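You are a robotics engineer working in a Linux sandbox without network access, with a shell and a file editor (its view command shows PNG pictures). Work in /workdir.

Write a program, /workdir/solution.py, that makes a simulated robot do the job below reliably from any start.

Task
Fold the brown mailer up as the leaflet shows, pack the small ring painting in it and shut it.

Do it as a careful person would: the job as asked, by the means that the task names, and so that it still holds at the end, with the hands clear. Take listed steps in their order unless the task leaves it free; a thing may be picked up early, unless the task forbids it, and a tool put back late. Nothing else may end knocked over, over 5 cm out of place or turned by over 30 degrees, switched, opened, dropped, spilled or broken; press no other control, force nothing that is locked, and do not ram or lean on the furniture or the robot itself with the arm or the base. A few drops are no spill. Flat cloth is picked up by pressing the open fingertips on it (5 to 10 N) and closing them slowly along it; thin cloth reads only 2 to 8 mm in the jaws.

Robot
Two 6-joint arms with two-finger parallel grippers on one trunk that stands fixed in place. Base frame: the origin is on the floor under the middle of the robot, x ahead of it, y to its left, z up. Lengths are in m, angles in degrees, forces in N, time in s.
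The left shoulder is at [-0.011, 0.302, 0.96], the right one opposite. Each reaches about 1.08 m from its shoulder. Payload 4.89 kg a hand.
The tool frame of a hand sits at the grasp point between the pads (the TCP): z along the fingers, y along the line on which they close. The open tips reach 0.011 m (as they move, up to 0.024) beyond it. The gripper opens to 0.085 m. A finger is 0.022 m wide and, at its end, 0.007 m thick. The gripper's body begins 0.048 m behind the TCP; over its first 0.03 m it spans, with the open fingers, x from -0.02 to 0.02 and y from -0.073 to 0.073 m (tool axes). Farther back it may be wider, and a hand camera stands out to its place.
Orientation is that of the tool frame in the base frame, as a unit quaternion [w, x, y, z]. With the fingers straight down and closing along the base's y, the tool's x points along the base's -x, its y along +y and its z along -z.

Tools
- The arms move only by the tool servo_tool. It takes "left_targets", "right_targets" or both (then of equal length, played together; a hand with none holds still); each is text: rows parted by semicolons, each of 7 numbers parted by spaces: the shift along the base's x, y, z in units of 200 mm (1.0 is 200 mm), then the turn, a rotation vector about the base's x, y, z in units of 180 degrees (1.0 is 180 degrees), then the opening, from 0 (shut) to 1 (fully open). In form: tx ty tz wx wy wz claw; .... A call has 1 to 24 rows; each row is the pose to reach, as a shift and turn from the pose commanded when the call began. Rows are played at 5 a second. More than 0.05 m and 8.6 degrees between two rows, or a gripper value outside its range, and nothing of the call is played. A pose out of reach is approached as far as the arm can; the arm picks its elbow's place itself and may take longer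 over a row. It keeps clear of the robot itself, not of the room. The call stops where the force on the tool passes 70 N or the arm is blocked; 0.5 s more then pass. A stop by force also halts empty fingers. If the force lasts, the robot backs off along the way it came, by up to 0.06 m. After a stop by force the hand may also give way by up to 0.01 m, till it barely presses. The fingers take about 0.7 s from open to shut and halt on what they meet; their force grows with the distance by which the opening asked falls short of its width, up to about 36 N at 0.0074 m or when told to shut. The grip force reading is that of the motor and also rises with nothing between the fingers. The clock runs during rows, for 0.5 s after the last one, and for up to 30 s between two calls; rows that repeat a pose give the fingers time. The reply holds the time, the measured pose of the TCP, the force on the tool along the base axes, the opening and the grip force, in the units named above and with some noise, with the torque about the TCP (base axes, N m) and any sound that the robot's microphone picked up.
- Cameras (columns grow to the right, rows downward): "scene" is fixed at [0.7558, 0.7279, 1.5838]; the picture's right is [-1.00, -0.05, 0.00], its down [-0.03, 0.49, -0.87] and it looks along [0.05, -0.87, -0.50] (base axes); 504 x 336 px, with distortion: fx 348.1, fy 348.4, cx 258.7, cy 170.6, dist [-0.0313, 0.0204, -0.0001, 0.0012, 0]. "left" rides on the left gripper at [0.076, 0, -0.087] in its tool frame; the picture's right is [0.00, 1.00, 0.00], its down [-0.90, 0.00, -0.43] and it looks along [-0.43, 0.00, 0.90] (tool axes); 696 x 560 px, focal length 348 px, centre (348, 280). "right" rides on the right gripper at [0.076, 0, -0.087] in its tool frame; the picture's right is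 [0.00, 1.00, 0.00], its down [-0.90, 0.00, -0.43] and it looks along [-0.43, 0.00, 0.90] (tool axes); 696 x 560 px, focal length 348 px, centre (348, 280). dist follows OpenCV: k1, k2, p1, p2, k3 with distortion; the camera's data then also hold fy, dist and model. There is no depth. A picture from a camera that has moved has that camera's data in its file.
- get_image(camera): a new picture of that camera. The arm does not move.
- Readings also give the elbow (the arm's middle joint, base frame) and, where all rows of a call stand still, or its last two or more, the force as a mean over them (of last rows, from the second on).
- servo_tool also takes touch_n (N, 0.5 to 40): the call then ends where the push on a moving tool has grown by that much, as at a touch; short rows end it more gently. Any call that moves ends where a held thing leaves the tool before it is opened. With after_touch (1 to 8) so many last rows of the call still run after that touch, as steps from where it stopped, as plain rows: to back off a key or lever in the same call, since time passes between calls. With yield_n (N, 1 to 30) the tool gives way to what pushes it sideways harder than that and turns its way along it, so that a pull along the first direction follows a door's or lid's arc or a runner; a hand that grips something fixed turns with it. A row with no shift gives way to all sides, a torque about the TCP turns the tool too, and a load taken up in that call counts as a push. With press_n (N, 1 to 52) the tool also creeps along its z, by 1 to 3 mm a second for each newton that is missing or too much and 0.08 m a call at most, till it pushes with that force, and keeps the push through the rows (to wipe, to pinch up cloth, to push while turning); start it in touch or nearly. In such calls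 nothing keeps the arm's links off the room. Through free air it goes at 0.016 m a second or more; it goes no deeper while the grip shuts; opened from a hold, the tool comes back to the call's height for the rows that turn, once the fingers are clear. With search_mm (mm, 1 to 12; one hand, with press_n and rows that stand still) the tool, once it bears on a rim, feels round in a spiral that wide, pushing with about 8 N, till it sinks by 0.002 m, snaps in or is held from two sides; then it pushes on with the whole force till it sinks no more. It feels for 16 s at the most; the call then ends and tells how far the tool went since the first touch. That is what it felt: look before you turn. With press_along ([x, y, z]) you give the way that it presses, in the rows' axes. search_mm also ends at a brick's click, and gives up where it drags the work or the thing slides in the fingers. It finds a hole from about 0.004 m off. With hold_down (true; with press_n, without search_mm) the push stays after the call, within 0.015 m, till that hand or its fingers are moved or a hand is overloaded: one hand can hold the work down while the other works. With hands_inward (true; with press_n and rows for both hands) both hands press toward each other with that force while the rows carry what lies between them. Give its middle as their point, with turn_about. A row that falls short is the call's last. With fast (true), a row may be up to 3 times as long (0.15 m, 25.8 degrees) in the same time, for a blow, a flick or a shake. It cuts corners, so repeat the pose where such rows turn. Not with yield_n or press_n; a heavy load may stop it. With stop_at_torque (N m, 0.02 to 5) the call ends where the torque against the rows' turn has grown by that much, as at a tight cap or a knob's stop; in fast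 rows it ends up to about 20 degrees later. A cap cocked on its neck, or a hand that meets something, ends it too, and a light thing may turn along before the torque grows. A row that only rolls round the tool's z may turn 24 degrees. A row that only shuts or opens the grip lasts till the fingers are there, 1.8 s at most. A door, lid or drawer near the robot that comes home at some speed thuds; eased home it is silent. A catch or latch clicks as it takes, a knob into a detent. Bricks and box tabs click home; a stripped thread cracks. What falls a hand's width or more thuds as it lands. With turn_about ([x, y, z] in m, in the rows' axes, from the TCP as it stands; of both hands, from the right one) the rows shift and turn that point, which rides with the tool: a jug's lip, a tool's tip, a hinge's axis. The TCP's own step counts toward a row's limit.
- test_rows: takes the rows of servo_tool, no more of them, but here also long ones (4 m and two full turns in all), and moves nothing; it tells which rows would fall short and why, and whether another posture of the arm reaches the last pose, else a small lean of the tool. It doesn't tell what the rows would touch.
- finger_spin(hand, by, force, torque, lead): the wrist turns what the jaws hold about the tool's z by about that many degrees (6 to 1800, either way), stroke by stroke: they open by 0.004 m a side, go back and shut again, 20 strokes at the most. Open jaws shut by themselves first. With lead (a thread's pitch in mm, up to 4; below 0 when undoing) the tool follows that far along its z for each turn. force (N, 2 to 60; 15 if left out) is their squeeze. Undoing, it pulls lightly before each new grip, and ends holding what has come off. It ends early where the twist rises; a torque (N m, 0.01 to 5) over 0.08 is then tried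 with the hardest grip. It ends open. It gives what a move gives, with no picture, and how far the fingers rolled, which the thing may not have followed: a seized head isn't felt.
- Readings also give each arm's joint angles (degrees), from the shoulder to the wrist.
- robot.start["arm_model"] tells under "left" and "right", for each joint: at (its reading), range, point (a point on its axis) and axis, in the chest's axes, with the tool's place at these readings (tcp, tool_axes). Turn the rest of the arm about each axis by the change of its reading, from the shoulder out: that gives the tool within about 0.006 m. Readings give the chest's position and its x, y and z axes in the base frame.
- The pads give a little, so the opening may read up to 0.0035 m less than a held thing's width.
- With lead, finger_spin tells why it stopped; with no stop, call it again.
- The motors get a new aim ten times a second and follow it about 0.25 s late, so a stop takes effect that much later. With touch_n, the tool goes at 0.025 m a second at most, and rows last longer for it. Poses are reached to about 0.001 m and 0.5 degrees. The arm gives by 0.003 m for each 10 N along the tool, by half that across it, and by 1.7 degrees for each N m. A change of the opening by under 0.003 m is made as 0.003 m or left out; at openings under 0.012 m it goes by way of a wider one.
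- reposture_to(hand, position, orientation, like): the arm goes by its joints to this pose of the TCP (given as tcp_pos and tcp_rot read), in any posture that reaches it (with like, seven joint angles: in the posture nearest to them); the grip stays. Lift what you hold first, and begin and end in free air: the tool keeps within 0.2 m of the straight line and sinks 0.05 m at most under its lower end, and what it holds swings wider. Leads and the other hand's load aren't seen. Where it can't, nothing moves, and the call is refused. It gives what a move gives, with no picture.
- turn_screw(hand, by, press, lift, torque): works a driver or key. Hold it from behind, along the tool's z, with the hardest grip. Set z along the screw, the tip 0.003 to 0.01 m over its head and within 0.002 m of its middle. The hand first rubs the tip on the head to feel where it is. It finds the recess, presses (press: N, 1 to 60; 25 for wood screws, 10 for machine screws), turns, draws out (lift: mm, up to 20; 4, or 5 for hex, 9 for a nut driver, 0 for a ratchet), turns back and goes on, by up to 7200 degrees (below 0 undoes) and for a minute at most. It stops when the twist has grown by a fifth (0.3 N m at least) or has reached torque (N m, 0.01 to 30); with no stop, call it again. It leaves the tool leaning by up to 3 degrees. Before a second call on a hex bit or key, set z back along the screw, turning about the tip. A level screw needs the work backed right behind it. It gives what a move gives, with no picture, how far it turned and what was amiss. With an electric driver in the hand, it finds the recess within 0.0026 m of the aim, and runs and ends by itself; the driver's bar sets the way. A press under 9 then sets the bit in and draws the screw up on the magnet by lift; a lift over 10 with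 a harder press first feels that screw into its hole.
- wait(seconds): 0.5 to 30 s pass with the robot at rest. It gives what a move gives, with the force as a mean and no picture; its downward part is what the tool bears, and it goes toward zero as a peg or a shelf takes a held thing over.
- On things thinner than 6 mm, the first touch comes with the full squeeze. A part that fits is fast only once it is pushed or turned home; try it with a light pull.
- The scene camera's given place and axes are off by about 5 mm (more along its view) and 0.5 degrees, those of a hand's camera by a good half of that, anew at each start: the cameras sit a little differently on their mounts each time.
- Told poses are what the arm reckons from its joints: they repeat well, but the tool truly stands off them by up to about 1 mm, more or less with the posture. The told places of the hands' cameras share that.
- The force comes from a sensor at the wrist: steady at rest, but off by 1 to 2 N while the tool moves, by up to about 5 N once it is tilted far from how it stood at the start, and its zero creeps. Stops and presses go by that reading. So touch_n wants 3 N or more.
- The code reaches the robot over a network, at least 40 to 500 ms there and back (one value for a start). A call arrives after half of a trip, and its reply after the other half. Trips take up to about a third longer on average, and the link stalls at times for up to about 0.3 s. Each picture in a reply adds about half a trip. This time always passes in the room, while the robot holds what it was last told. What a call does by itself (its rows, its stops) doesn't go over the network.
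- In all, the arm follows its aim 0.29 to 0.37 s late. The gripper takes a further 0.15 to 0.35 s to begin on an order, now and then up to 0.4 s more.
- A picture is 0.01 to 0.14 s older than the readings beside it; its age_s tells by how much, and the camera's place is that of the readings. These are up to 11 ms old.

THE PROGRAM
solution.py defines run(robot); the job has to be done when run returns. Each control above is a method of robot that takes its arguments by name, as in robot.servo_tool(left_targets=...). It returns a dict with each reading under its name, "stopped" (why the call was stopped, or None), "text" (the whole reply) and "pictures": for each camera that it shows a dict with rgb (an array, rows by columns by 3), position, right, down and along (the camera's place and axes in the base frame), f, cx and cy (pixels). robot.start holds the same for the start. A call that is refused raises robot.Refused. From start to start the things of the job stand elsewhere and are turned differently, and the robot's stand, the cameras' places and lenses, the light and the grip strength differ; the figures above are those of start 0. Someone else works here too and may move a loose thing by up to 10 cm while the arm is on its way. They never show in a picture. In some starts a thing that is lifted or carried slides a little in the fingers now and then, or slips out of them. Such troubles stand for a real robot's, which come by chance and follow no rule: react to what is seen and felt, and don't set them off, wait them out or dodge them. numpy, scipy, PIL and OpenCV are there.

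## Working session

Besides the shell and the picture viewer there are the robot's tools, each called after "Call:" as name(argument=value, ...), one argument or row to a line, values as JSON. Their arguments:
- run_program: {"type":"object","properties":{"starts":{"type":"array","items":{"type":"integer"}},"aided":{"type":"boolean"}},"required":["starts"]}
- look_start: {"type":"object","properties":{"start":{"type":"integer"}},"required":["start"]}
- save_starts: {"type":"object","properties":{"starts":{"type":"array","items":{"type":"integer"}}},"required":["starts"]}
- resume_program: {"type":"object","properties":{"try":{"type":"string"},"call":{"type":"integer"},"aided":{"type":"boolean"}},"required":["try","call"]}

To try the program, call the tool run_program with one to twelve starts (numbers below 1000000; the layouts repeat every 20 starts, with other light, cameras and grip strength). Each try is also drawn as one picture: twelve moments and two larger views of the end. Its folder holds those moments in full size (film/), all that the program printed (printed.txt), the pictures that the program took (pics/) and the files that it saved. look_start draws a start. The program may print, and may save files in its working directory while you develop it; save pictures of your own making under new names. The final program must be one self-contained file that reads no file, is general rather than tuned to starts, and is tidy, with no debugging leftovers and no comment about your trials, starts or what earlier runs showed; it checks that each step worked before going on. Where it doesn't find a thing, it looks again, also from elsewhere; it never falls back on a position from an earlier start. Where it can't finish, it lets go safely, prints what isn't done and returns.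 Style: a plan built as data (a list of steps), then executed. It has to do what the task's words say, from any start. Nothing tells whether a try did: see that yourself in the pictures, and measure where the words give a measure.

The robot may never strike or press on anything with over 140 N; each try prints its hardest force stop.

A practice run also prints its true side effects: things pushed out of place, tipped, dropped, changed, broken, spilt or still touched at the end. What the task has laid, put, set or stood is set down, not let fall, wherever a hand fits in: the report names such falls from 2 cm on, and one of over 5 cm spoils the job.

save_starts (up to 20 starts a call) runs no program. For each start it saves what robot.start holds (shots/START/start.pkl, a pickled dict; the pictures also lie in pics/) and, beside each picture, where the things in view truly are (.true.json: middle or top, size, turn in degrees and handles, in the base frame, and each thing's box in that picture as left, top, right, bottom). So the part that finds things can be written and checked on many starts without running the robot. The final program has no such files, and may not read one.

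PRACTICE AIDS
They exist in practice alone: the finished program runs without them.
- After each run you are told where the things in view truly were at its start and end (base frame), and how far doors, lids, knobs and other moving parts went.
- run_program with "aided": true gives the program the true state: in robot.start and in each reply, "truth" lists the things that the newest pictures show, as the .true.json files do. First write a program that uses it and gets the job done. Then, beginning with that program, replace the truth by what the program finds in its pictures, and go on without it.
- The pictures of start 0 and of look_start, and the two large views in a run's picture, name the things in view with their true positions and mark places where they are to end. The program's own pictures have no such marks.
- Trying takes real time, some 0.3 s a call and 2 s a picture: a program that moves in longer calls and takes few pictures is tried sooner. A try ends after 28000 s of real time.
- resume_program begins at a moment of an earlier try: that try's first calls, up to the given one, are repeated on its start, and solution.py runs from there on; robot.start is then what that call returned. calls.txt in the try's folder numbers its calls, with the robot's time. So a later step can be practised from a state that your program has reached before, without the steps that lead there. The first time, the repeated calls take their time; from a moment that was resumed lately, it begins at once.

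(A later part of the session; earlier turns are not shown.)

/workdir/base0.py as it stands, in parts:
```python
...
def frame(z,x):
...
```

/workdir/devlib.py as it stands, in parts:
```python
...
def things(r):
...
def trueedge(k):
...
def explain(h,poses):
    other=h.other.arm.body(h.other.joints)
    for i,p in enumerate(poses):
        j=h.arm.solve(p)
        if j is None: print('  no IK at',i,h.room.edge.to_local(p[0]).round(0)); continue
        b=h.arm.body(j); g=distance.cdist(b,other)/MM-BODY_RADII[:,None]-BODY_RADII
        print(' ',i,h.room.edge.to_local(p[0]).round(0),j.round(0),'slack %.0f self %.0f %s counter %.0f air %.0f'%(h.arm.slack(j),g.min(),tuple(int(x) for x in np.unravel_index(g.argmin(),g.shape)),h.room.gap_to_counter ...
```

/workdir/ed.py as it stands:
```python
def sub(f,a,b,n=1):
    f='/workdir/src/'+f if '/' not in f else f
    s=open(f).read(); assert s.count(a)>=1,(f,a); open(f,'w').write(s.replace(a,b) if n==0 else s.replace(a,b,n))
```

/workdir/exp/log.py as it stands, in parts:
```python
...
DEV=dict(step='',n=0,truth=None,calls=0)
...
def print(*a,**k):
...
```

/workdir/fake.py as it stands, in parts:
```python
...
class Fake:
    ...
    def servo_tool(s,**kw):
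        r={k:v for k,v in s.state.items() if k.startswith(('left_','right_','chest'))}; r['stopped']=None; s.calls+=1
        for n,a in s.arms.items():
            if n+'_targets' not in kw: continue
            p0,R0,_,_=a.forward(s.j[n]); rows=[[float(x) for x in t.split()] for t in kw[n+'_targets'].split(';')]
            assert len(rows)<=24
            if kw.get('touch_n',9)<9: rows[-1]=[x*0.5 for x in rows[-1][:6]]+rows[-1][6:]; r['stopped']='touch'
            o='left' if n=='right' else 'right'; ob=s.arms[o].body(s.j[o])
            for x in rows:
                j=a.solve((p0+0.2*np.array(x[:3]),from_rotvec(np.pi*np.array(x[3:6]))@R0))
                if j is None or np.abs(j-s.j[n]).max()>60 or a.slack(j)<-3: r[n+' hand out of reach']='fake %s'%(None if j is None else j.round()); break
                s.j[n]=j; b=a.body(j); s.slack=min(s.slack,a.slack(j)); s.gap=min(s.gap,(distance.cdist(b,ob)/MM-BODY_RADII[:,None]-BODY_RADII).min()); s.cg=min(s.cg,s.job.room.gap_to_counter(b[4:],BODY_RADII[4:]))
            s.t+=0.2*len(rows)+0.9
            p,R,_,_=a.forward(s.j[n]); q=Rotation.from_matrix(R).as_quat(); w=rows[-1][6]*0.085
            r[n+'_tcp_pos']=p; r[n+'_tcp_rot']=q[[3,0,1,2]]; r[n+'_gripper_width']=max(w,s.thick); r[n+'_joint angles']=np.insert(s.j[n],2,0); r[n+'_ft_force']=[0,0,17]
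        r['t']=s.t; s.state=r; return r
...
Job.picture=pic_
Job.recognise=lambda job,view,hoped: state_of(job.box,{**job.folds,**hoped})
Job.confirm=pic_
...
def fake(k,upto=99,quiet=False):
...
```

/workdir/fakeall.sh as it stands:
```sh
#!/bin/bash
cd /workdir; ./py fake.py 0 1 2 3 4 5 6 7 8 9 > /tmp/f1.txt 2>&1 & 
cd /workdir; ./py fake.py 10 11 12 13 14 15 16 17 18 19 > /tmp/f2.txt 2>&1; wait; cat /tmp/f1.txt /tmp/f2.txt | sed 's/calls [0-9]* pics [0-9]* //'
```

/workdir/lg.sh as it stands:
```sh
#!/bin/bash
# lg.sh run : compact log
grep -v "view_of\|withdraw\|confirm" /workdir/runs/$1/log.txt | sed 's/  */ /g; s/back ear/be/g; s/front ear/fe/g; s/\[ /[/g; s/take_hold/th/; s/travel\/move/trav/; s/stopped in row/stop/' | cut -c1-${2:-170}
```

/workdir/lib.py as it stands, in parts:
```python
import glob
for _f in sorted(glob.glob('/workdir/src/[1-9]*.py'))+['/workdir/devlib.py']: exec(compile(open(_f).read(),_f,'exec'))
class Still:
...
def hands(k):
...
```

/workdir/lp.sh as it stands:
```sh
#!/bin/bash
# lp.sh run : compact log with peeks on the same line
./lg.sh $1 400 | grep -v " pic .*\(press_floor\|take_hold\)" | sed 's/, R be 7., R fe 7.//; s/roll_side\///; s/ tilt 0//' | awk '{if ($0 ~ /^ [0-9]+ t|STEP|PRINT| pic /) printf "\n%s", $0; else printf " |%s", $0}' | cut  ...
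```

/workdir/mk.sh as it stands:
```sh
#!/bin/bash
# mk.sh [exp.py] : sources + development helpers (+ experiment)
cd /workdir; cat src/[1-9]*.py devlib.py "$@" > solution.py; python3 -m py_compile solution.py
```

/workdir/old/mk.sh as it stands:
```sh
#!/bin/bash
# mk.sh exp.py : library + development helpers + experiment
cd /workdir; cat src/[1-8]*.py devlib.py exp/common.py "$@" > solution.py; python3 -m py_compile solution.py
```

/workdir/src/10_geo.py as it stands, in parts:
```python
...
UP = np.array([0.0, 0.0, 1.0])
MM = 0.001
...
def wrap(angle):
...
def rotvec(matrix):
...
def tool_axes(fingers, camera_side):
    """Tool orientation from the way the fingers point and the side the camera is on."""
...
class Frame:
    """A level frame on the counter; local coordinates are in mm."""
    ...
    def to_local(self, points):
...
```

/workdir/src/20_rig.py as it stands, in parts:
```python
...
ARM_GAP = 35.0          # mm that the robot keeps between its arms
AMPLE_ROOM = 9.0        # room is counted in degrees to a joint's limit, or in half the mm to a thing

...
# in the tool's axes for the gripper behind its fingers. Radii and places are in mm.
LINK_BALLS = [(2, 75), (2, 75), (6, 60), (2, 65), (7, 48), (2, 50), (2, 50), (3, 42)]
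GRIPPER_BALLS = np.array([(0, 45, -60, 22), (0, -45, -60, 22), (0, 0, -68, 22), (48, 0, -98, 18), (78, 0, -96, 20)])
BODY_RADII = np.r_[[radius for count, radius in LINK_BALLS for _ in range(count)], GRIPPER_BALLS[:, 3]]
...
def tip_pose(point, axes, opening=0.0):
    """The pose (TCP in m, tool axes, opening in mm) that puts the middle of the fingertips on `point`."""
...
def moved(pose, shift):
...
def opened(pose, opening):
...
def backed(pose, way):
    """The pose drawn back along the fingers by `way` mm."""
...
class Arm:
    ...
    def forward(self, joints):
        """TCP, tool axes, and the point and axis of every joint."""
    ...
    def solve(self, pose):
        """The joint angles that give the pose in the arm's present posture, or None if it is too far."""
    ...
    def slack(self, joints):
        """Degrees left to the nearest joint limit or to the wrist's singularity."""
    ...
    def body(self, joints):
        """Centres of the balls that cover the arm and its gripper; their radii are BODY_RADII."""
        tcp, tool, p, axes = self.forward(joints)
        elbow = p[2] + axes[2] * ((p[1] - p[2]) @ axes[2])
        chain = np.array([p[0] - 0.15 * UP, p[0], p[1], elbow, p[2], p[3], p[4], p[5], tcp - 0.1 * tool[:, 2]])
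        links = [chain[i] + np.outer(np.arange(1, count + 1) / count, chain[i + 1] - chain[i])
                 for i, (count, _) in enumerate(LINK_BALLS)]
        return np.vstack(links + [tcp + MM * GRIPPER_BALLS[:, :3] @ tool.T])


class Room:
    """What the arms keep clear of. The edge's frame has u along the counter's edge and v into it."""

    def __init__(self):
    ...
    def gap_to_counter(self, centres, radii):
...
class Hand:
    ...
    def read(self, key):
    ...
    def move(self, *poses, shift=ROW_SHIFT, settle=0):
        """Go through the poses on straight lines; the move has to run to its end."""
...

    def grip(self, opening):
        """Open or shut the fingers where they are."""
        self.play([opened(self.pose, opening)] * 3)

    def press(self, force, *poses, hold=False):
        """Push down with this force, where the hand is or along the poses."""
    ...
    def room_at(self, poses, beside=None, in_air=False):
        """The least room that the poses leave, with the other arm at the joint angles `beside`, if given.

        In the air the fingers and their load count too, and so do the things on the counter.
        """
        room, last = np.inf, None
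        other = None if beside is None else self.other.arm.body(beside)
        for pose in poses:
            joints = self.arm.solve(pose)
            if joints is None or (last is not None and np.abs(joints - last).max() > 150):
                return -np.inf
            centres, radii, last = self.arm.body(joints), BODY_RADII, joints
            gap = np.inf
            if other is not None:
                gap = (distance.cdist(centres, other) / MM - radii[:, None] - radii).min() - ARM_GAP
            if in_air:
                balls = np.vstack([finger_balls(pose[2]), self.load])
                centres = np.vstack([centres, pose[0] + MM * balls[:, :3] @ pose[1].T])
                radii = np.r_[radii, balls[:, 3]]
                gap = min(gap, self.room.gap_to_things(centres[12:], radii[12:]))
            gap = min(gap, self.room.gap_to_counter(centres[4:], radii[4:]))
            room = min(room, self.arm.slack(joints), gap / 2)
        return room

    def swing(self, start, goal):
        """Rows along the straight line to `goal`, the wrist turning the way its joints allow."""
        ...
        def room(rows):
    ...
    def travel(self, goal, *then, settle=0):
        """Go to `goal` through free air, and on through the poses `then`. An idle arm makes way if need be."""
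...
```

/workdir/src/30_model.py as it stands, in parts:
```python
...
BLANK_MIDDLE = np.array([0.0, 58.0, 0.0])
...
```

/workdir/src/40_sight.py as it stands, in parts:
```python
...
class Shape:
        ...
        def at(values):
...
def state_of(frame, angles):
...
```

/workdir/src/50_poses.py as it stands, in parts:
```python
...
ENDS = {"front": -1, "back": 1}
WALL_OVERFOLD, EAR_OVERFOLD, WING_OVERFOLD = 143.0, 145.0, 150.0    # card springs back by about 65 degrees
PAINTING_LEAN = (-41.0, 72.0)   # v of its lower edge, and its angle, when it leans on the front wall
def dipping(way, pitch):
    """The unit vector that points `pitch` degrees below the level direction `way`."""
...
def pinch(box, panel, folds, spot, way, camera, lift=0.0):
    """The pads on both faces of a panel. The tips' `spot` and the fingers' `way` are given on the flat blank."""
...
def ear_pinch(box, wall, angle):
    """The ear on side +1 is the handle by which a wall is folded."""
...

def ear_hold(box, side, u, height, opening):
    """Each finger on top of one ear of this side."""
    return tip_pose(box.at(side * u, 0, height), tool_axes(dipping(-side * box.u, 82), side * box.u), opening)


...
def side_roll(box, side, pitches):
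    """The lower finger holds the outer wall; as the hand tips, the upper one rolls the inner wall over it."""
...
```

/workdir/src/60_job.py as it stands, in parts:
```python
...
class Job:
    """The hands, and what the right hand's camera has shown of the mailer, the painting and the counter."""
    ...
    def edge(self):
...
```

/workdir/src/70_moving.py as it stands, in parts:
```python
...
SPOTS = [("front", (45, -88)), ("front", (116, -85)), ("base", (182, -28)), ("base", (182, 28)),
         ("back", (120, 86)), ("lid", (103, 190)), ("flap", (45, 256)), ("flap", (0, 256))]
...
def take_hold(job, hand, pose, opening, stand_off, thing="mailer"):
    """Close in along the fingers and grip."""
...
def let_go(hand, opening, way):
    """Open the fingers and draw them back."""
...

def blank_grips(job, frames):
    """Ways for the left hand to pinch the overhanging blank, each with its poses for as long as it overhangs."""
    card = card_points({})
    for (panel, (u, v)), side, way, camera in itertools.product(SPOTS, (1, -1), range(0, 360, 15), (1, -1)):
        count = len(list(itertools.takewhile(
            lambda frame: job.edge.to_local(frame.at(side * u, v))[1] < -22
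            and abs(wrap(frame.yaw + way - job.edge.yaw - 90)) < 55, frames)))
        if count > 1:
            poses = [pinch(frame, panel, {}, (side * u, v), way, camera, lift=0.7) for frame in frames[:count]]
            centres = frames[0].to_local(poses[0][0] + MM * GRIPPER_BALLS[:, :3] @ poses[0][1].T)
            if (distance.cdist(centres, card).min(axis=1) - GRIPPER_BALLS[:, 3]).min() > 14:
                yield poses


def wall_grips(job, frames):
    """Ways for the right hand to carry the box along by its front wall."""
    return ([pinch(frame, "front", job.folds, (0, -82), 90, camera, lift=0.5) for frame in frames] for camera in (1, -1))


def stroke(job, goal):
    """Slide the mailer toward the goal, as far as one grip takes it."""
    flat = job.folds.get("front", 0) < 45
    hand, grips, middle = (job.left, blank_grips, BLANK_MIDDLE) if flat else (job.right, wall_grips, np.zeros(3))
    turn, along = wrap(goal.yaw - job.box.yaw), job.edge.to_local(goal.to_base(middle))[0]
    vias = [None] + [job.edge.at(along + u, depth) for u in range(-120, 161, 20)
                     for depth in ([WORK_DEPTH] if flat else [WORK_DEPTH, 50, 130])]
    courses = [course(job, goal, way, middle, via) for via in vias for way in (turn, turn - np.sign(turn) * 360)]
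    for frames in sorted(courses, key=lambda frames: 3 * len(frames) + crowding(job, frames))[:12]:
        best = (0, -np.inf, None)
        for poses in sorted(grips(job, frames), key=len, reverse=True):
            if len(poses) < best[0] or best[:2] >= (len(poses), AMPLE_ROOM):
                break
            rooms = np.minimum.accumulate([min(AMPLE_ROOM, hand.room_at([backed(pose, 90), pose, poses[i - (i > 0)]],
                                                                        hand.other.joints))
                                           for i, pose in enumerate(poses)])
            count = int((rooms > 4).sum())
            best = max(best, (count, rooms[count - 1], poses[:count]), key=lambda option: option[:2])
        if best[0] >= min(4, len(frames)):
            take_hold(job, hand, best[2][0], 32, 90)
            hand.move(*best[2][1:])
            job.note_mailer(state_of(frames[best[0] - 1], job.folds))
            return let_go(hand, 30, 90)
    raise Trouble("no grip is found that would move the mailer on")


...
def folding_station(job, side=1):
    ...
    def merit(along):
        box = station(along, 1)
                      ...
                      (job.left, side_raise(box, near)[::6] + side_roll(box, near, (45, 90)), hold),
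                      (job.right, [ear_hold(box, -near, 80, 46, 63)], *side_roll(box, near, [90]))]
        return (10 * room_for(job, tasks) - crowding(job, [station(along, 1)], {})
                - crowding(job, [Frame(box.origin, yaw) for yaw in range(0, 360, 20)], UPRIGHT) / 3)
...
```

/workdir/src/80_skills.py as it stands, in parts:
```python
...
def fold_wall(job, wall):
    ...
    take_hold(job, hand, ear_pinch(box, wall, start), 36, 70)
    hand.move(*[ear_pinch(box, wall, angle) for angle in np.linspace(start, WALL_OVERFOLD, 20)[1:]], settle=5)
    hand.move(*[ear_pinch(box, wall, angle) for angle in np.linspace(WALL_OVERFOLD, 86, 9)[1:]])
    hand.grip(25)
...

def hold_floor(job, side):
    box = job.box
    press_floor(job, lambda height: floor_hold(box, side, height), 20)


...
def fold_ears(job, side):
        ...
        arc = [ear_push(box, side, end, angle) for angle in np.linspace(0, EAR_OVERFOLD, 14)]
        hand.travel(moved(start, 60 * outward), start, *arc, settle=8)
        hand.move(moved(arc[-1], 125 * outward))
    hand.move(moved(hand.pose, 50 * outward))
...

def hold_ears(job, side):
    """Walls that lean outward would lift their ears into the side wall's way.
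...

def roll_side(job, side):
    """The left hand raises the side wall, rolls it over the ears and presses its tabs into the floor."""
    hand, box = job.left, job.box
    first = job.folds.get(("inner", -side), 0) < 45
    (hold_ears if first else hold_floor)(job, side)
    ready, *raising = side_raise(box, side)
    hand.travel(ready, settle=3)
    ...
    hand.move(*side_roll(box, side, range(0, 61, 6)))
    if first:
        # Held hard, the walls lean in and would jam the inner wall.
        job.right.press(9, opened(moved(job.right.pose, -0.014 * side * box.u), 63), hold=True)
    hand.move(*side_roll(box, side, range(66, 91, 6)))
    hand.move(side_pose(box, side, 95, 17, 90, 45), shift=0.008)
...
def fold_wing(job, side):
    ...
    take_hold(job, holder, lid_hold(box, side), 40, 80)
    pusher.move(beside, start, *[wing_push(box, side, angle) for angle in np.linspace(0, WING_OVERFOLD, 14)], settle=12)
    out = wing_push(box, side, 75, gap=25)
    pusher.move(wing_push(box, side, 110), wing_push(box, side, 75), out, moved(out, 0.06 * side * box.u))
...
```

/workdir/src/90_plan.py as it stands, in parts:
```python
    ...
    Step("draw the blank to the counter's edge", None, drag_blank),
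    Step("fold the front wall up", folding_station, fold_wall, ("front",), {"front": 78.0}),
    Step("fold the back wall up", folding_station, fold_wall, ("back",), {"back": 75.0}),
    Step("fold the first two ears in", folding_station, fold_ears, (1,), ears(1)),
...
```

```bash
cd /workdir && python3 - <<'E'
from ed import sub
sub('20_rig.py','''        return np.vstack(links + [tcp + MM * GRIPPER_BALLS[:, :3] @ tool.T])
''','''        return np.vstack(links + [tcp + MM * GRIPPER_BALLS[:, :3] @ tool.T])

    def gap_to_stand(self, centres, radii):
        ahead, above = np.maximum((centres - self.base)[:, ::2] / MM - STAND_CORNER, 0).T
        return (np.hypot(ahead, above) - radii).min()
''')
sub('20_rig.py','''AMPLE_ROOM = 9.0 ''','''STAND_CORNER = (125.0, -142.0)  # mm ahead of and above an arm's foot: what the robot keeps free round its stand
AMPLE_ROOM = 9.0 ''')
sub('20_rig.py','''            gap = min(gap, self.room.gap_to_counter(centres[4:], radii[4:]))
''','''            gap = min(gap, self.room.gap_to_counter(centres[4:], radii[4:]),
                      self.arm.gap_to_stand(centres[12:], radii[12:]))
''')
sub('20_rig.py','''    def grip(self, opening):''','''    def dwell(self):
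        """Stay as long as a crease needs to take its set."""
        self.move(self.pose, settle=18)

    def grip(self, opening):''')
sub('50_poses.py','WALL_OVERFOLD, EAR_OVERFOLD, WING_OVERFOLD = 143.0, 145.0, 150.0    # card springs back by about 65 degrees','WALL_OVERFOLD, EAR_OVERFOLD, WING_OVERFOLD = 147.0, 145.0, 148.0    # card springs back by about 60 degrees')
sub('50_poses.py','''def ear_hold(box, side, u, height, opening):
    """Each finger on top of one ear of this side."""
    return tip_pose(box.at(side * u, 0, height), tool_axes(dipping(-side * box.u, 82), side * box.u), opening)
''','''def ear_draw(box, side):
    """Each finger comes down on one ear of this side; as the fingers close, they pull both walls upright."""
    return [tip_pose(box.at(side * u, 0, height), tool_axes(-UP, side * box.u), opening) for u, height, opening in
            ((98, 100, 85), (98, 66, 85), (97, 55, 85), (96, 51, 76), (95, 49, 66), (94, 47, 58), (94, 46, 50))]
''')
sub('80_skills.py','''np.linspace(start, WALL_OVERFOLD, 20)[1:]], settle=5)
    hand.move(*[ear_pinch(box, wall, angle) for angle in np.linspace(WALL_OVERFOLD, 86, 9)[1:]])''','''np.linspace(start, WALL_OVERFOLD, 20)[1:]])
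    hand.dwell()
    hand.move(*[ear_pinch(box, wall, angle) for angle in np.linspace(WALL_OVERFOLD, 90, 9)[1:]])''')
sub('80_skills.py','''start, *arc, settle=8)
''','''start, *arc)
        hand.dwell()
''')
sub('80_skills.py','''np.linspace(0, WING_OVERFOLD, 14)], settle=12)
''','''np.linspace(0, WING_OVERFOLD, 14)])
    pusher.dwell()
''')
s=open('src/80_skills.py').read(); a=s.index('def hold_ears'); b=s.index('def roll_side')
s=s[:a]+'''def square_walls(job, side):
    """Walls that lean outward would lift their ears into the side wall's way."""
    hand = job.left
    above, ready, *draw = ear_draw(job.box, side)
    hand.travel(above, ready)
    for pose in draw:
        hand.move(pose, shift=0.006, settle=1)
    hand.move(moved(hand.pose, 0.012 * UP), shift=0.003)
    hand.move(moved(hand.pose, 0.05 * UP))


'''+s[b:]
open('src/80_skills.py','w').write(s)
sub('80_skills.py','''    first = job.folds.get(("inner", -side), 0) < 45
    (hold_ears if first else hold_floor)(job, side)
''','''    hold_floor(job, side)
    if job.folds.get(("inner", -side), 0) < 45:
        square_walls(job, side)
''')
sub('80_skills.py','''    if first:
        # Held hard, the walls lean in and would jam the inner wall.
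        job.right.press(9, opened(moved(job.right.pose, -0.014 * side * box.u), 63), hold=True)
''','')
sub('70_moving.py',''',
                      (job.right, [ear_hold(box, -near, 80, 46, 63)], *side_roll(box, near, [90]))]''',''',
                      (job.left, ear_draw(box, near)[::6], hold)]''')
sub('90_plan.py','{"front": 78.0}','{"front": 82.0}'); sub('90_plan.py','{"back": 75.0}','{"back": 80.0}')
E
cat > exp/x.py <<'E'
TRIES=1
DEV.update(resume=('072_start10',2),stop=7,peek=('roll_side',),cams=('right',))
E
./mk.sh exp/log.py exp/aid.py exp/x.py; ./py fake.py 10 2
```

```text
10 t=572 calls 242 pics 37 cpu 8 (28,70,-90)g96 (28,70,90)g213 (28,70,-90)g250 (178,69,75)g141 P | 12:arms 14 slack 24 counter 38
2 t=588 calls 252 pics 41 cpu 9 (-4,19,-30)g71 (-27,44,-63)g76 (-33,70,-90)g107 (-33,70,90)g110 (-33,70,-90)g158 (146,70,60)g209 P | 12:arms 19 slack 26 counter 38
```

Call:
resume_program(
  try="072_start10",
  call=24,
  aided=true,
)

```text
start 10: the program ran to its end; ended at 110 s after 29 calls; force stops 0; side effects: none; picture: runs/079_start10/film.png
truly, at the start (base frame, m): brown mailer middle [0.827, -0.442, 0.913], turned 135.0 degrees; small ring painting middle [1.006, -0.042, 0.967], turned -121.0 degrees; brown mailer inside top [0.824, -0.445, 0.914], turned 135.0 degrees; brown mailer right lid wing middle [0.631, -0.496, 0.913], turned to 0.0 degrees (shut 90.0, open 0.0); brown mailer right back ear middle [0.683, -0.421, 0.913], turned to -0.0 degrees (shut 90.0, open 0.0); brown mailer right inner wall middle [0.7, -0.316, 0.913], turned to 0.0 degrees (shut 90.0, open 0.0); brown mailer right wall top middle [0.721, -0.337, 0.913], turned to -0.0 degrees (shut 90.0, open 0.0); brown mailer right outer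 wall middle [0.742, -0.358, 0.913], turned to -0.0 degrees (shut 90.0, open 0.0); brown mailer lid middle [0.704, -0.566, 0.913], turned to 0.0 degrees (shut 90.0, open 0.0); brown mailer tuck flap middle [0.646, -0.625, 0.912], turned to 0.0 degrees (shut 90.0, open 0.0); brown mailer back wall middle [0.765, -0.505, 0.913], turned to -0.1 degrees (shut 90.0, open 0.0); brown mailer right front ear middle [0.806, -0.298, 0.913], turned to -0.0 degrees (shut 90.0, open 0.0); brown mailer left lid wing middle [0.775, -0.639, 0.913], turned to 0.0 degrees (shut 90.0, open 0.0); grey wiping cloth middle [0.483, -0.763, 0.912], its own corners [[0.277, -0.78, 0.912], [0.491, -0.963, 0.912], [0.679, -0.75, 0.912], [0.465, -0.567, 0.912]], 100% lying open
truly, at the end (base frame, m): brown mailer middle [0.69, -0.296, 0.913], turned 137.0 degrees; small ring painting middle [1.006, -0.042, 0.967], turned -121.0 degrees; brown mailer inside top [0.687, -0.299, 0.914], turned 137.0 degrees; brown mailer right lid wing middle [0.496, -0.357, 0.913], turned to 0.0 degrees (shut 90.0, open 0.0); brown mailer lid middle [0.571, -0.425, 0.913], turned to 0.2 degrees (shut 90.0, open 0.0); brown mailer tuck flap middle [0.515, -0.485, 0.913], turned to 0.0 degrees (shut 90.0, open 0.0); brown mailer right back ear middle [0.545, -0.281, 0.913], turned to 0.1 degrees (shut 90.0, open 0.0); brown mailer back wall middle [0.63, -0.361, 0.913], turned to 0.1 degrees (shut 90.0, open 0.0); brown mailer left lid wing middle [0.645, -0.495, 0.913], turned to 0.1 degrees (shut 90.0, open 0.0); brown mailer right outer wall middle [0.601, -0.215, 0.912], turned to -1.8 degrees (shut 90.0, open 0.0); brown mailer left back ear middle [0.717, -0.439, 0.913], turned to 0.1 degrees (shut 90.0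, open 0.0); brown mailer right wall top middle [0.579, -0.195, 0.911], turned to -1.0 degrees (shut 90.0, open 0.0); brown mailer right inner wall middle [0.558, -0.175, 0.909], turned to -0.6 degrees (shut 90.0, open 0.0); brown mailer right front ear middle [0.648, -0.169, 0.937], turned to -1.3 degrees (shut 90.0, open 0.0); brown mailer front wall middle [0.734, -0.248, 0.939], turned to 81.6 degrees (shut 90.0, open 0.0); brown mailer left outer wall middle [0.778, -0.377, 0.913], turned to 0.0 degrees (shut 90.0, open 0.0)
truly, parts that move: brown mailer right lid wing turns from 90 (shut) to 0 (open) degrees: 0 at the start, 0 to 0 on the way, 0 at the end; brown mailer right back ear turns from 90 (shut) to 0 (open) degrees: -0 at the start, -0 to 0.1 on the way, 0.1 at the end; brown mailer right inner wall turns from 90 (shut) to 0 (open) degrees: 0 at the start, -0.6 to 0 on the way, -0.6 at the end; brown mailer right wall top turns from 90 (shut) to 0 (open) degrees: -0 at the start, -1 to -0 on the way, -1 at the end; brown mailer right outer wall turns from 90 (shut) to 0 (open) degrees: -0 at the start, -2.4 to 0.2 on the way, -1.8 at the end; brown mailer lid turns from 90 (shut) to 0 (open) degrees: 0 at the start, 0 to 0.2 on the way, 0.2 at the end; brown mailer tuck flap turns from 90 (shut) to 0 (open) degrees: 0 at the start, 0 to 0 on the way, 0 at the end; brown mailer back wall turns from 90 (shut) to 0 (open) degrees: -0.1 at the start, -0.1 to 3 on the way, 0.1 at the end
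fold the back wall up: the left arm finds no way to where it is needed
Not done: fold the back wall up; fold the first two ears in; fold the other two ears in; roll the first side wall over and lock it; roll the other side wall over and lock it; stand the painting in the box; lay the painting flat; fold one wing of the lid in; fold the other wing in; fold the flap; shut the lid
```

```bash
cd /workdir && grep "pic .* look\|STEP" runs/079_start10/log.txt | cut -c1-170; ./lp.sh 079_start10 200 | awk '/STEP 6/,0' | sed 's/, R be 8., R fe 8.//'
```

```text
STEP 2 fold the front wall up calls 25
 pic 9 right look  ([0.686, -0.296, 0.913], 135.0, 0) 
 pic 11 right look front 82, R outer -2 ([0.69, -0.296, 0.913], 137.0, 0) 
STEP 3 fold the back wall up calls 47
```

```bash
cd /workdir && cat > /tmp/a.py <<'E'
from lib import *
r,room,L,R=hands(10); room.edge=trueedge(10)
for box in (Frame([0.69,-0.296,0.911],137),Frame([0.687,-0.297,0.911],136),Frame([0.687,-0.297,0.911],135)):
  for w in (70,0):
    p=backed(ear_pinch(box,'back',0),w); j=L.arm.solve(p); b=L.arm.body(j); ah,ab=np.maximum((b-L.arm.base)[:, ::2]/MM-STAND_CORNER,0).T; g=np.hypot(ah,ab)-BODY_RADII; i=g[12:].argmin()+12
    print(j.round(),g[i].round(),i,b[i].round(3),L.arm.slack(j).round(),L.arm.forward(j)[2][3:].round(3).tolist())
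E
./py /tmp/a.py
```

```text
[ 64.  67.  76. 233. 141. -90.] -15.0 20 [ 0.22  -0.203  0.814] 29.0 [[0.333, -0.147, 0.814], [0.22, -0.203, 0.814], [0.317, -0.226, 0.914]]
[ 59.  70.  67. 228. 136. -90.] 53.0 20 [ 0.288 -0.219  0.814] 34.0 [[0.397, -0.154, 0.814], [0.288, -0.219, 0.814], [0.385, -0.242, 0.914]]
[ 63.  67.  77. 234. 139. -90.] -17.0 20 [ 0.218 -0.196  0.814] 31.0 [[0.332, -0.139, 0.814], [0.218, -0.196, 0.814], [0.315, -0.22, 0.914]]
[ 59.  70.  69. 228. 135. -90.] 51.0 20 [ 0.286 -0.213  0.814] 35.0 [[0.395, -0.147, 0.814], [0.286, -0.213, 0.814], [0.383, -0.237, 0.914]]
[ 63.  66.  79. 235. 138. -90.] -15.0 20 [ 0.22  -0.188  0.814] 32.0 [[0.333, -0.13, 0.814], [0.22, -0.188, 0.814], [0.317, -0.214, 0.914]]
[ 58.  69.  70. 229. 133. -90.] 53.0 20 [ 0.288 -0.206  0.814] 37.0 [[0.396, -0.14, 0.814], [0.288, -0.206, 0.814], [0.384, -0.232, 0.914]]
```

```bash
cd /workdir && cat > exp/body.py <<'E'
def run(robot):
    job=Job(robot); h=job.left; job.room.edge=Frame([0.66,-0.18,0.911],-135)
    def test(poses):
        text=";".join(" ".join(f"{x:.5f}" for x in (*(p-h.pose[0])/0.2,*rotvec(a@h.pose[1].T)/np.pi,o/85)) for p,a,o in poses)
        return robot.test_rows(left_targets=text)['text']
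    for j in ([59,70,67,228,136,-90],[59,70,67,228,150,90],[50,70,67,228,110,90]):
        tcp,tool,p,_=h.arm.forward(np.array(j,float)); goal=(tcp+[0.05,0,0.12],tool,30)
        h.move(*h.swing(h.pose,(goal[0]+[0,0,0.1],tool,30)))
        for first,way in (([0,0,0],[-1,0,0]),([0,0,0.03],[-1,0,0]),([0,0,-0.04],[-1,0,0]),([-0.16,0,0.1],[0,0,-1])):
            a=(tcp+first,tool,30); b=moved(a,0.2*np.array(way)); t=test([moved(a,0.0*UP+[0,0,0.1]),a,b])
            s=float(t.split('short by ')[1].split()[0]) if 'short by' in t else 0
            q=h.arm.solve(moved(a,(0.2-s)*np.array(way))); print(j,first,t[28:90],s,h.arm.forward(q)[2][3:].round(3).tolist() if q is not None else None)
E
./mk.sh exp/body.py
```

```text
(no output)
```

Call:
resume_program(
  try="072_start10",
  call=0,
  aided=true,
)

```text
refused: call: 1 to 153 in that try
```

Call:
resume_program(
  try="072_start10",
  call=1,
  aided=true,
)

```text
start 10: the program ran to its end; ended at 22 s after 16 calls; force stops 0; side effects: none; picture: runs/080_start10/film.png
truly, at the start (base frame, m): brown mailer middle [0.827, -0.442, 0.913], turned 135.0 degrees; small ring painting middle [1.006, -0.042, 0.967], turned -121.0 degrees; brown mailer inside top [0.824, -0.445, 0.914], turned 135.0 degrees; brown mailer right lid wing middle [0.631, -0.496, 0.913], turned to 0.0 degrees (shut 90.0, open 0.0); brown mailer right back ear middle [0.683, -0.421, 0.913], turned to -0.0 degrees (shut 90.0, open 0.0); brown mailer right inner wall middle [0.7, -0.316, 0.913], turned to 0.0 degrees (shut 90.0, open 0.0); brown mailer right wall top middle [0.721, -0.337, 0.913], turned to -0.0 degrees (shut 90.0, open 0.0); brown mailer right outer wall middle [0.742, -0.358, 0.913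], turned to -0.0 degrees (shut 90.0, open 0.0); brown mailer lid middle [0.704, -0.566, 0.913], turned to 0.0 degrees (shut 90.0, open 0.0); brown mailer tuck flap middle [0.646, -0.625, 0.912], turned to 0.0 degrees (shut 90.0, open 0.0); brown mailer back wall middle [0.765, -0.505, 0.913], turned to -0.1 degrees (shut 90.0, open 0.0); brown mailer right front ear middle [0.806, -0.298, 0.913], turned to -0.0 degrees (shut 90.0, open 0.0); brown mailer left lid wing middle [0.775, -0.639, 0.913], turned to 0.0 degrees (shut 90.0, open 0.0); grey wiping cloth middle [0.483, -0.763, 0.912], its own corners [[0.277, -0.78, 0.912], [0.491, -0.963, 0.912], [0.679, -0.75, 0.912], [0.465, -0.567, 0.912]], 100% lying open
truly, at the end (base frame, m): brown mailer middle [0.827, -0.442, 0.913], turned 135.0 degrees; small ring painting middle [1.006, -0.042, 0.967], turned -121.0 degrees; brown mailer inside top [0.824, -0.445, 0.914], turned 135.0 degrees; brown mailer right inner wall middle [0.7, -0.316, 0.913], turned to 0.0 degrees (shut 90.0, open 0.0); brown mailer right wall top middle [0.721, -0.337, 0.913], turned to -0.0 degrees (shut 90.0, open 0.0); brown mailer right outer wall middle [0.742, -0.358, 0.913], turned to -0.0 degrees (shut 90.0, open 0.0); brown mailer right back ear middle [0.683, -0.421, 0.913], turned to -0.0 degrees (shut 90.0, open 0.0); brown mailer right front ear middle [0.806, -0.298, 0.913], turned to -0.0 degrees (shut 90.0, open 0.0); brown mailer right lid wing middle [0.631, -0.496, 0.913], turned to 0.0 degrees (shut 90.0, open 0.0); brown mailer back wall middle [0.765, -0.505, 0.913], turned to -0.1 degrees (shut 90.0, open 0.0); brown mailer lid middle [0.704, -0.566, 0.913], turned to 0.0 degrees (shut 90.0, open 0.0); brown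 mailer left lid wing middle [0.775, -0.639, 0.913], turned to 0.0 degrees (shut 90.0, open 0.0); brown mailer left back ear middle [0.849, -0.587, 0.913], turned to -0.0 degrees (shut 90.0, open 0.0); brown mailer front wall middle [0.889, -0.38, 0.913], turned to -0.0 degrees (shut 90.0, open 0.0); brown mailer tuck flap middle [0.646, -0.625, 0.912], turned to 0.0 degrees (shut 90.0, open 0.0); brown mailer left outer wall middle [0.912, -0.527, 0.913], turned to -0.0 degrees (shut 90.0, open 0.0)
truly, parts that move: brown mailer right lid wing turns from 90 (shut) to 0 (open) degrees: 0 at the start, 0 to 0 on the way, 0 at the end; brown mailer right back ear turns from 90 (shut) to 0 (open) degrees: -0 at the start, -0 to -0 on the way, -0 at the end; brown mailer right inner wall turns from 90 (shut) to 0 (open) degrees: 0 at the start, 0 to 0 on the way, 0 at the end; brown mailer right wall top turns from 90 (shut) to 0 (open) degrees: -0 at the start, -0 to -0 on the way, -0 at the end; brown mailer right outer wall turns from 90 (shut) to 0 (open) degrees: -0 at the start, -0 to -0 on the way, -0 at the end; brown mailer lid turns from 90 (shut) to 0 (open) degrees: 0 at the start, 0 to 0 on the way, 0 at the end; brown mailer tuck flap turns from 90 (shut) to 0 (open) degrees: 0 at the start, 0 to 0 on the way, 0 at the end; brown mailer back wall turns from 90 (shut) to 0 (open) degrees: -0.1 at the start, -0.1 to -0.1 on the way, -0.1 at the end
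[59, 70, 67, 228, 136, -90] [0, 0, 0] row 3 (row 3: the arm would meet the other arm; short by 0.133 0.133 [[0.336, -0.165, 0.819], [0.221, -0.221, 0.819], [0.318, -0.241, 0.92]]
[59, 70, 67, 228, 136, -90] [0, 0, 0.03] row 3 (row 3: the arm would meet the other arm; short by 0.145 0.145 [[0.347, -0.163, 0.849], [0.233, -0.221, 0.849], [0.33, -0.241, 0.95]]
[59, 70, 67, 228, 136, -90] [0, 0, -0.04] row 3 (row 3: the arm would meet the robot's body; short by 0. 0.114 [[0.318, -0.169, 0.779], [0.202, -0.221, 0.779], [0.299, -0.241, 0.88]]
[59, 70, 67, 228, 136, -90] [-0.16, 0, 0.1] row 1, 2, 3 (row 1: the arm would meet the other arm; short by 0.098 [[0.249, -0.182, 0.817], [0.128, -0.221, 0.817], [0.225, -0.241, 0.918]]
[59, 70, 67, 228, 150, 90] [0, 0, 0] row 3 (row 3: the arm would meet the other arm; short by 0.139 0.139 [[0.341, -0.165, 0.819], [0.227, -0.221, 0.819], [0.326, -0.217, 0.92]]
[59, 70, 67, 228, 150, 90] [0, 0, 0.03] row 3 (row 3: the arm would meet the other arm; short by 0.152 0.152 [[0.353, -0.162, 0.849], [0.24, -0.221, 0.849], [0.339, -0.217, 0.95]]
[59, 70, 67, 228, 150, 90] [0, 0, -0.04] row 3 (row 3: the arm would meet the robot's body; short by 0. 0.116 [[0.32, -0.168, 0.779], [0.204, -0.221, 0.779], [0.303, -0.217, 0.88]]
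[59, 70, 67, 228, 150, 90] [-0.16, 0, 0.1] row 1, 2, 3 (row 1: the arm would meet the other arm; short by 0.099 [[0.249, -0.182, 0.818], [0.128, -0.222, 0.818], [0.227, -0.217, 0.919]]
[50, 70, 67, 228, 110, 90] [0, 0, 0] row 3 (row 3: the arm would meet the robot's body; short by 0. 0.017 [[0.317, -0.122, 0.819], [0.203, -0.177, 0.819], [0.288, -0.226, 0.92]]
[50, 70, 67, 228, 110, 90] [0, 0, 0.03] row 3 (row 3: the arm would meet the robot's body; short by 0. 0.013 [[0.313, -0.122, 0.849], [0.199, -0.177, 0.849], [0.284, -0.226, 0.95]]
[50, 70, 67, 228, 110, 90] [0, 0, -0.04] row 3 (row 3: the arm would meet the robot's body; short by 0. 0.019 [[0.318, -0.121, 0.779], [0.205, -0.177, 0.779], [0.29, -0.226, 0.88]]
[50, 70, 67, 228, 110, 90] [-0.16, 0, 0.1]  0 [[0.338, -0.118, 0.719], [0.226, -0.177, 0.719], [0.311, -0.226, 0.82]]
```

```bash
cd /workdir && python3 - <<'E'
from ed import sub
sub('20_rig.py','STAND_CORNER = (125.0, -142.0) ','STAND_CORNER = (96.0, -153.0)  ')
sub('20_rig.py','LINK_BALLS = [(2, 75), (2, 75),','LINK_BALLS = [(2, 75), (1, 108),')
sub('20_rig.py','centres[12:], radii[12:]','centres[FOREARM:], radii[FOREARM:]',0)
sub('20_rig.py','centres[4:], radii[4:]','centres[UPPER_ARM:], radii[UPPER_ARM:]',0)
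sub('20_rig.py','GRIPPER_BALLS = np','UPPER_ARM, FOREARM = 3, 11     # the first ball of each\nGRIPPER_BALLS = np')
s=open('src/70_moving.py').read(); a=s.index('def blank_grips'); b=s.index('def stroke')
s=s[:a]+'''def blank_grips(job, frames):
    """Ways for the left hand to pinch the overhanging blank, each with its poses for as long as it overhangs."""
    for (panel, (u, v)), side, way, camera in itertools.product(SPOTS, (1, -1), range(0, 360, 15), (1, -1)):
        overhanging = itertools.takewhile(lambda frame: job.edge.to_local(frame.at(side * u, v))[1] < -22
                                          and abs(wrap(frame.yaw + way - job.edge.yaw - 90)) < 55, frames)
        yield [pinch(frame, panel, {}, (side * u, v), way, camera, lift=0.7) for frame in overhanging]


def wall_grips(job, frames):
    """Ways for the right hand to carry the box along by its front wall."""
    for (u, way), camera in itertools.product(((0, 90), (20, 110), (-20, 70)), (1, -1)):
        yield [pinch(frame, "front", job.folds, (u, -84), way, camera, lift=0.5) for frame in frames]


def clear_of_card(job, pose):
    centres = pose[0] + MM * GRIPPER_BALLS[:, :3] @ pose[1].T
    return (distance.cdist(centres, job.room.things["mailer"]).min(axis=1) / MM - GRIPPER_BALLS[:, 3]).min() > 14


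'''+s[b:]
open('src/70_moving.py','w').write(s)
sub('70_moving.py','''    hand, grips, middle = (job.left, blank_grips, BLANK_MIDDLE) if flat else (job.right, wall_grips, np.zeros(3))
''','''    hand, grips, middle, stand_off = ((job.left, blank_grips, BLANK_MIDDLE, 80) if flat else
                                      (job.right, wall_grips, np.zeros(3), 55))
''')
sub('70_moving.py','''        for poses in sorted(grips(job, frames), key=len, reverse=True):
            if len(poses) < best[0] or best[:2] >= (len(poses), AMPLE_ROOM):
                break
            rooms = np.minimum.accumulate([min(AMPLE_ROOM, hand.room_at([backed(pose, 90), pose, poses[i - (i > 0)]],
                                                                        hand.other.joints))
                                           for i, pose in enumerate(poses)])
''','''        for poses in sorted((poses for poses in grips(job, frames) if poses[1:] and clear_of_card(job, poses[0])),
                            key=len, reverse=True):
            if len(poses) < best[0] or best[:2] >= (len(poses), AMPLE_ROOM):
                break
            rooms = np.minimum.accumulate([
                min(AMPLE_ROOM, hand.room_at([backed(pose, stand_off), pose, poses[i - (i > 0)]], hand.other.joints))
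                for i, pose in enumerate(poses)])
''')
sub('70_moving.py','take_hold(job, hand, best[2][0], 32, 90)','take_hold(job, hand, best[2][0], 32, stand_off)')
sub('70_moving.py','return let_go(hand, 30, 90)','return let_go(hand, 30, stand_off)')
sub('/workdir/fake.py','Job.recognise=lambda job,view,hoped: state_of(job.box,{**job.folds,**hoped})',"""def rec_(job,view,hoped):
    f={**job.folds,**hoped}
    if ('front ear',1) in f and not any(k[0]=='inner' for k in f): f.update(front=72,back=64)
    return state_of(job.box,f)
Job.recognise=rec_""")
sub('/workdir/fake.py','b[4:],BODY_RADII[4:]','b[3:],BODY_RADII[3:]')
sub('/workdir/devlib.py','b[4:],BODY_RADII[4:]),','b[3:],BODY_RADII[3:]),h.arm.gap_to_stand(b[11:],BODY_RADII[11:]),')
sub('/workdir/devlib.py','counter %.0f air','counter %.0f stand %.0f air')
E
./fakeall.sh
```

```text
0 t=559 cpu 9 (-51,70,-90)g93 (-51,69,90)g67 (-51,69,-90)g143 (128,70,60)g126 P | 12:arms 18 slack 24 counter 38
1 t=570 cpu 9 (39,44,-64)g62 (25,69,-90)g86 (25,69,90)g43 (25,69,-90)g137 (85,70,60)g192 P | 12:arms 18 slack 21 counter 38
2 t=581 cpu 9 (2,32,-50)g87 (6,70,-90)g143 (6,70,90)g104 (6,70,-90)g198 (126,70,60)g228 P | 12:arms 19 slack 24 counter 38
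3 t=581 cpu 11 (56,31,-48)g118 (20,70,-90)g140 (20,70,90)g97 (20,70,-90)g193 (140,70,60)g213 P | 12:arms 19 slack 25 counter 38
4 t=604 cpu 11 (57,25,40)g101 (23,13,-14)g107 (2,49,-69)g130 (5,70,-90)g120 (5,70,90)g122 (5,70,-90)g218 (95,70,60)g210 P | 12:arms 19 slack 21 counter 38
5 t=577 cpu 10 (69,32,-49)g95 (22,70,-90)g103 (22,70,90)g59 (22,70,-89)g156 (172,70,60)g183 P | 12:arms 16 slack 27 counter 38
6 t=593 cpu 11 (-7,19,-29)g68 (-10,49,-69)g38 (-2,69,-90)g26 (-2,69,90)g114 (-2,69,-90)g210 (87,70,60)g116 P | 12:arms 19 slack 21 counter 38
7 t=586 cpu 9 (0,50,-69)g98 (10,70,-90)g114 (10,70,90)g87 (10,70,-90)g183 (100,69,60)g203 P | 12:arms 19 slack 22 counter 38
8 t=593 cpu 11 (-42,69,-90)g67 (-42,69,-110)g178 (-22,50,-117)g161 (-42,69,90)g95 (-42,69,-90)g188 (77,70,60)g127 P | 12:arms 19 slack 20 counter 38
9 t=21 cpu 8  | FAIL 2 fold the front wall up: the left arm finds no way to where it is needed
10 t=557 cpu 8 (68,69,90)g195 (68,69,-90)g265 (158,70,75)g160 P | 12:arms 15 slack 27 counter 38
11 t=564 cpu 8 (13,70,-90)g112 (13,70,90)g151 (13,70,-90)g238 (103,70,60)g201 P | 12:arms 19 slack 22 counter 38
12 t=598 cpu 10 (60,22,-35)g41 (24,49,-69)g44 (11,70,-90)g62 (11,69,90)g20 (11,69,-90)g113 (131,70,60)g173 P | 12:arms 19 slack 25 counter 38
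13 t=571 cpu 8 (-47,69,-90)g74 (-47,69,90)g126 (-47,69,-90)g207 (102,70,60)g105 P | 12:arms 18 slack 22 counter 38
14 t=581 cpu 11 (28,32,-49)g62 (14,70,-90)g105 (14,69,90)g62 (14,69,-90)g156 (164,70,60)g189 P | 12:arms 18 slack 28 counter 38
15 t=567 cpu 9 (8,70,-90)g90 (8,69,90)g55 (8,69,-90)g140 (158,70,60)g195 P | 12:arms 19 slack 27 counter 38
16 t=598 cpu 11 (42,22,-34)g141 (13,49,-69)g132 (4,70,-90)g122 (4,70,90)g122 (4,70,-90)g207 (184,70,60)g168 P | 12:arms 16 slack 25 counter 38
17 t=572 cpu 8 (-63,49,-69)g115 (-52,69,-90)g126 (-52,69,90)g114 (-52,69,-90)g209 (97,70,60)g156 P | 12:arms 20 slack 22 counter 38
18 t=577 cpu 10 (34,49,-69)g73 (15,70,-90)g86 (15,69,90)g43 (15,69,-90)g137 (165,70,60)g189 P | 12:arms 19 slack 28 counter 38
19 t=602 cpu 15 (69,13,11)g113 (30,22,-35)g48 (14,49,-69)g73 (13,70,-90)g104 (13,70,90)g61 (13,70,-90)g155 (193,70,60)g216 P | 12:arms 18 slack 24 counter 38
```

```bash
cd /workdir && ./mk.sh exp/log.py exp/aid.py exp/x.py
```

```text
(no output)
```

Call:
resume_program(
  try="072_start10",
  call=24,
  aided=true,
)

```text
start 10: the program ran to its end; ended at 349 s after 148 calls; force stops 0; side effects: none; picture: runs/081_start10/film.png
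truly, at the start (base frame, m): brown mailer middle [0.827, -0.442, 0.913], turned 135.0 degrees; small ring painting middle [1.006, -0.042, 0.967], turned -121.0 degrees; brown mailer inside top [0.824, -0.445, 0.914], turned 135.0 degrees; brown mailer right lid wing middle [0.631, -0.496, 0.913], turned to 0.0 degrees (shut 90.0, open 0.0); brown mailer right back ear middle [0.683, -0.421, 0.913], turned to -0.0 degrees (shut 90.0, open 0.0); brown mailer right inner wall middle [0.7, -0.316, 0.913], turned to 0.0 degrees (shut 90.0, open 0.0); brown mailer right wall top middle [0.721, -0.337, 0.913], turned to -0.0 degrees (shut 90.0, open 0.0); brown mailer right outer wall middle [0.742, -0.358, 0.913], turned to -0.0 degrees (shut 90.0, open 0.0); brown mailer lid middle [0.704, -0.566, 0.913], turned to 0.0 degrees (shut 90.0, open 0.0); brown mailer tuck flap middle [0.646, -0.625, 0.912], turned to 0.0 degrees (shut 90.0, open 0.0); brown mailer back wall middle [0.765, -0.505, 0.913], turned to -0.1 degrees (shut 90.0, open 0.0); brown mailer right front ear middle [0.806, -0.298, 0.913], turned to -0.0 degrees (shut 90.0, open 0.0); brown mailer left lid wing middle [0.775, -0.639, 0.913], turned to 0.0 degrees (shut 90.0, open 0.0); grey wiping cloth middle [0.483, -0.763, 0.912], its own corners [[0.277, -0.78, 0.912], [0.491, -0.963, 0.912], [0.679, -0.75, 0.912], [0.465, -0.567, 0.912]], 100% lying open
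truly, at the end (base frame, m): brown mailer middle [0.687, -0.296, 0.912], turned -45.0 degrees; small ring painting middle [1.006, -0.042, 0.967], turned -121.0 degrees; brown mailer inside top [0.69, -0.293, 0.914], turned -45.0 degrees; brown mailer left wall top middle [0.598, -0.206, 0.958], turned to 30.8 degrees (shut 90.0, open 0.0); brown mailer left lid wing middle [0.674, -0.166, 1.025], turned to -1.0 degrees (shut 90.0, open 0.0); brown mailer left inner wall middle [0.613, -0.222, 0.974], turned to 68.3 degrees (shut 90.0, open 0.0); brown mailer left outer wall middle [0.61, -0.218, 0.933], turned to 51.6 degrees (shut 90.0, open 0.0); brown mailer left front ear middle [0.594, -0.257, 0.941], turned to 81.9 degrees (shut 90.0, open 0.0); brown mailer left back ear middle [0.648, -0.201, 0.942], turned to 80.3 degrees (shut 90.0, open 0.0); brown mailer tuck flap middle [0.757, -0.227, 1.105], turned to 0.0 degrees (shut 90.0, open 0.0); brown mailer lid middle [0.745, -0.238, 1.024], turned to -1.0 degrees (shut 90.0, open 0.0); brown mailer front wall middle [0.641, -0.342, 0.938], turned to 82.0 degrees (shut 90.0, open 0.0); brown mailer back wall middle [0.734, -0.249, 0.939], turned to 79.9 degrees (shut 90.0, open 0.0); brown mailer right lid wing middle [0.817, -0.309, 1.025], turned to 0.0 degrees (shut 90.0, open 0.0); brown mailer right front ear middle [0.727, -0.39, 0.941], turned to 80.4 degrees (shut 90.0, open 0.0); brown mailer right back ear middle [0.781, -0.335, 0.942], turned to 82.2 degrees (shut 90.0, open 0.0)
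truly, parts that move: brown mailer right lid wing turns from 90 (shut) to 0 (open) degrees: 0 at the start, 0 to 0 on the way, 0 at the end; brown mailer right back ear turns from 90 (shut) to 0 (open) degrees: -0 at the start, -9.3 to 142 on the way, 82.2 at the end; brown mailer right inner wall turns from 90 (shut) to 0 (open) degrees: 0 at the start, -0.5 to 0 on the way, -0.2 at the end; brown mailer right wall top turns from 90 (shut) to 0 (open) degrees: -0 at the start, -0.9 to 0.1 on the way, -0.1 at the end; brown mailer right outer wall turns from 90 (shut) to 0 (open) degrees: -0 at the start, -2 to 0.8 on the way, 0.8 at the end; brown mailer lid turns from 90 (shut) to 0 (open) degrees: 0 at the start, -2.3 to 0.2 on the way, -1 at the end; brown mailer tuck flap turns from 90 (shut) to 0 (open) degrees: 0 at the start, 0 to 0 on the way, 0 at the end; brown mailer back wall turns from 90 (shut) to 0 (open) degrees: -0.1 at the start, -0.1 to 141.9 on the way, 79.9 at the end
roll the first side wall over and lock it: not folded: [('outer', -1), ('top', -1), ('inner', -1)]
Not done: roll the first side wall over and lock it; roll the other side wall over and lock it; stand the painting in the box; lay the painting flat; fold one wing of the lid in; fold the other wing in; fold the flap; shut the lid
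```

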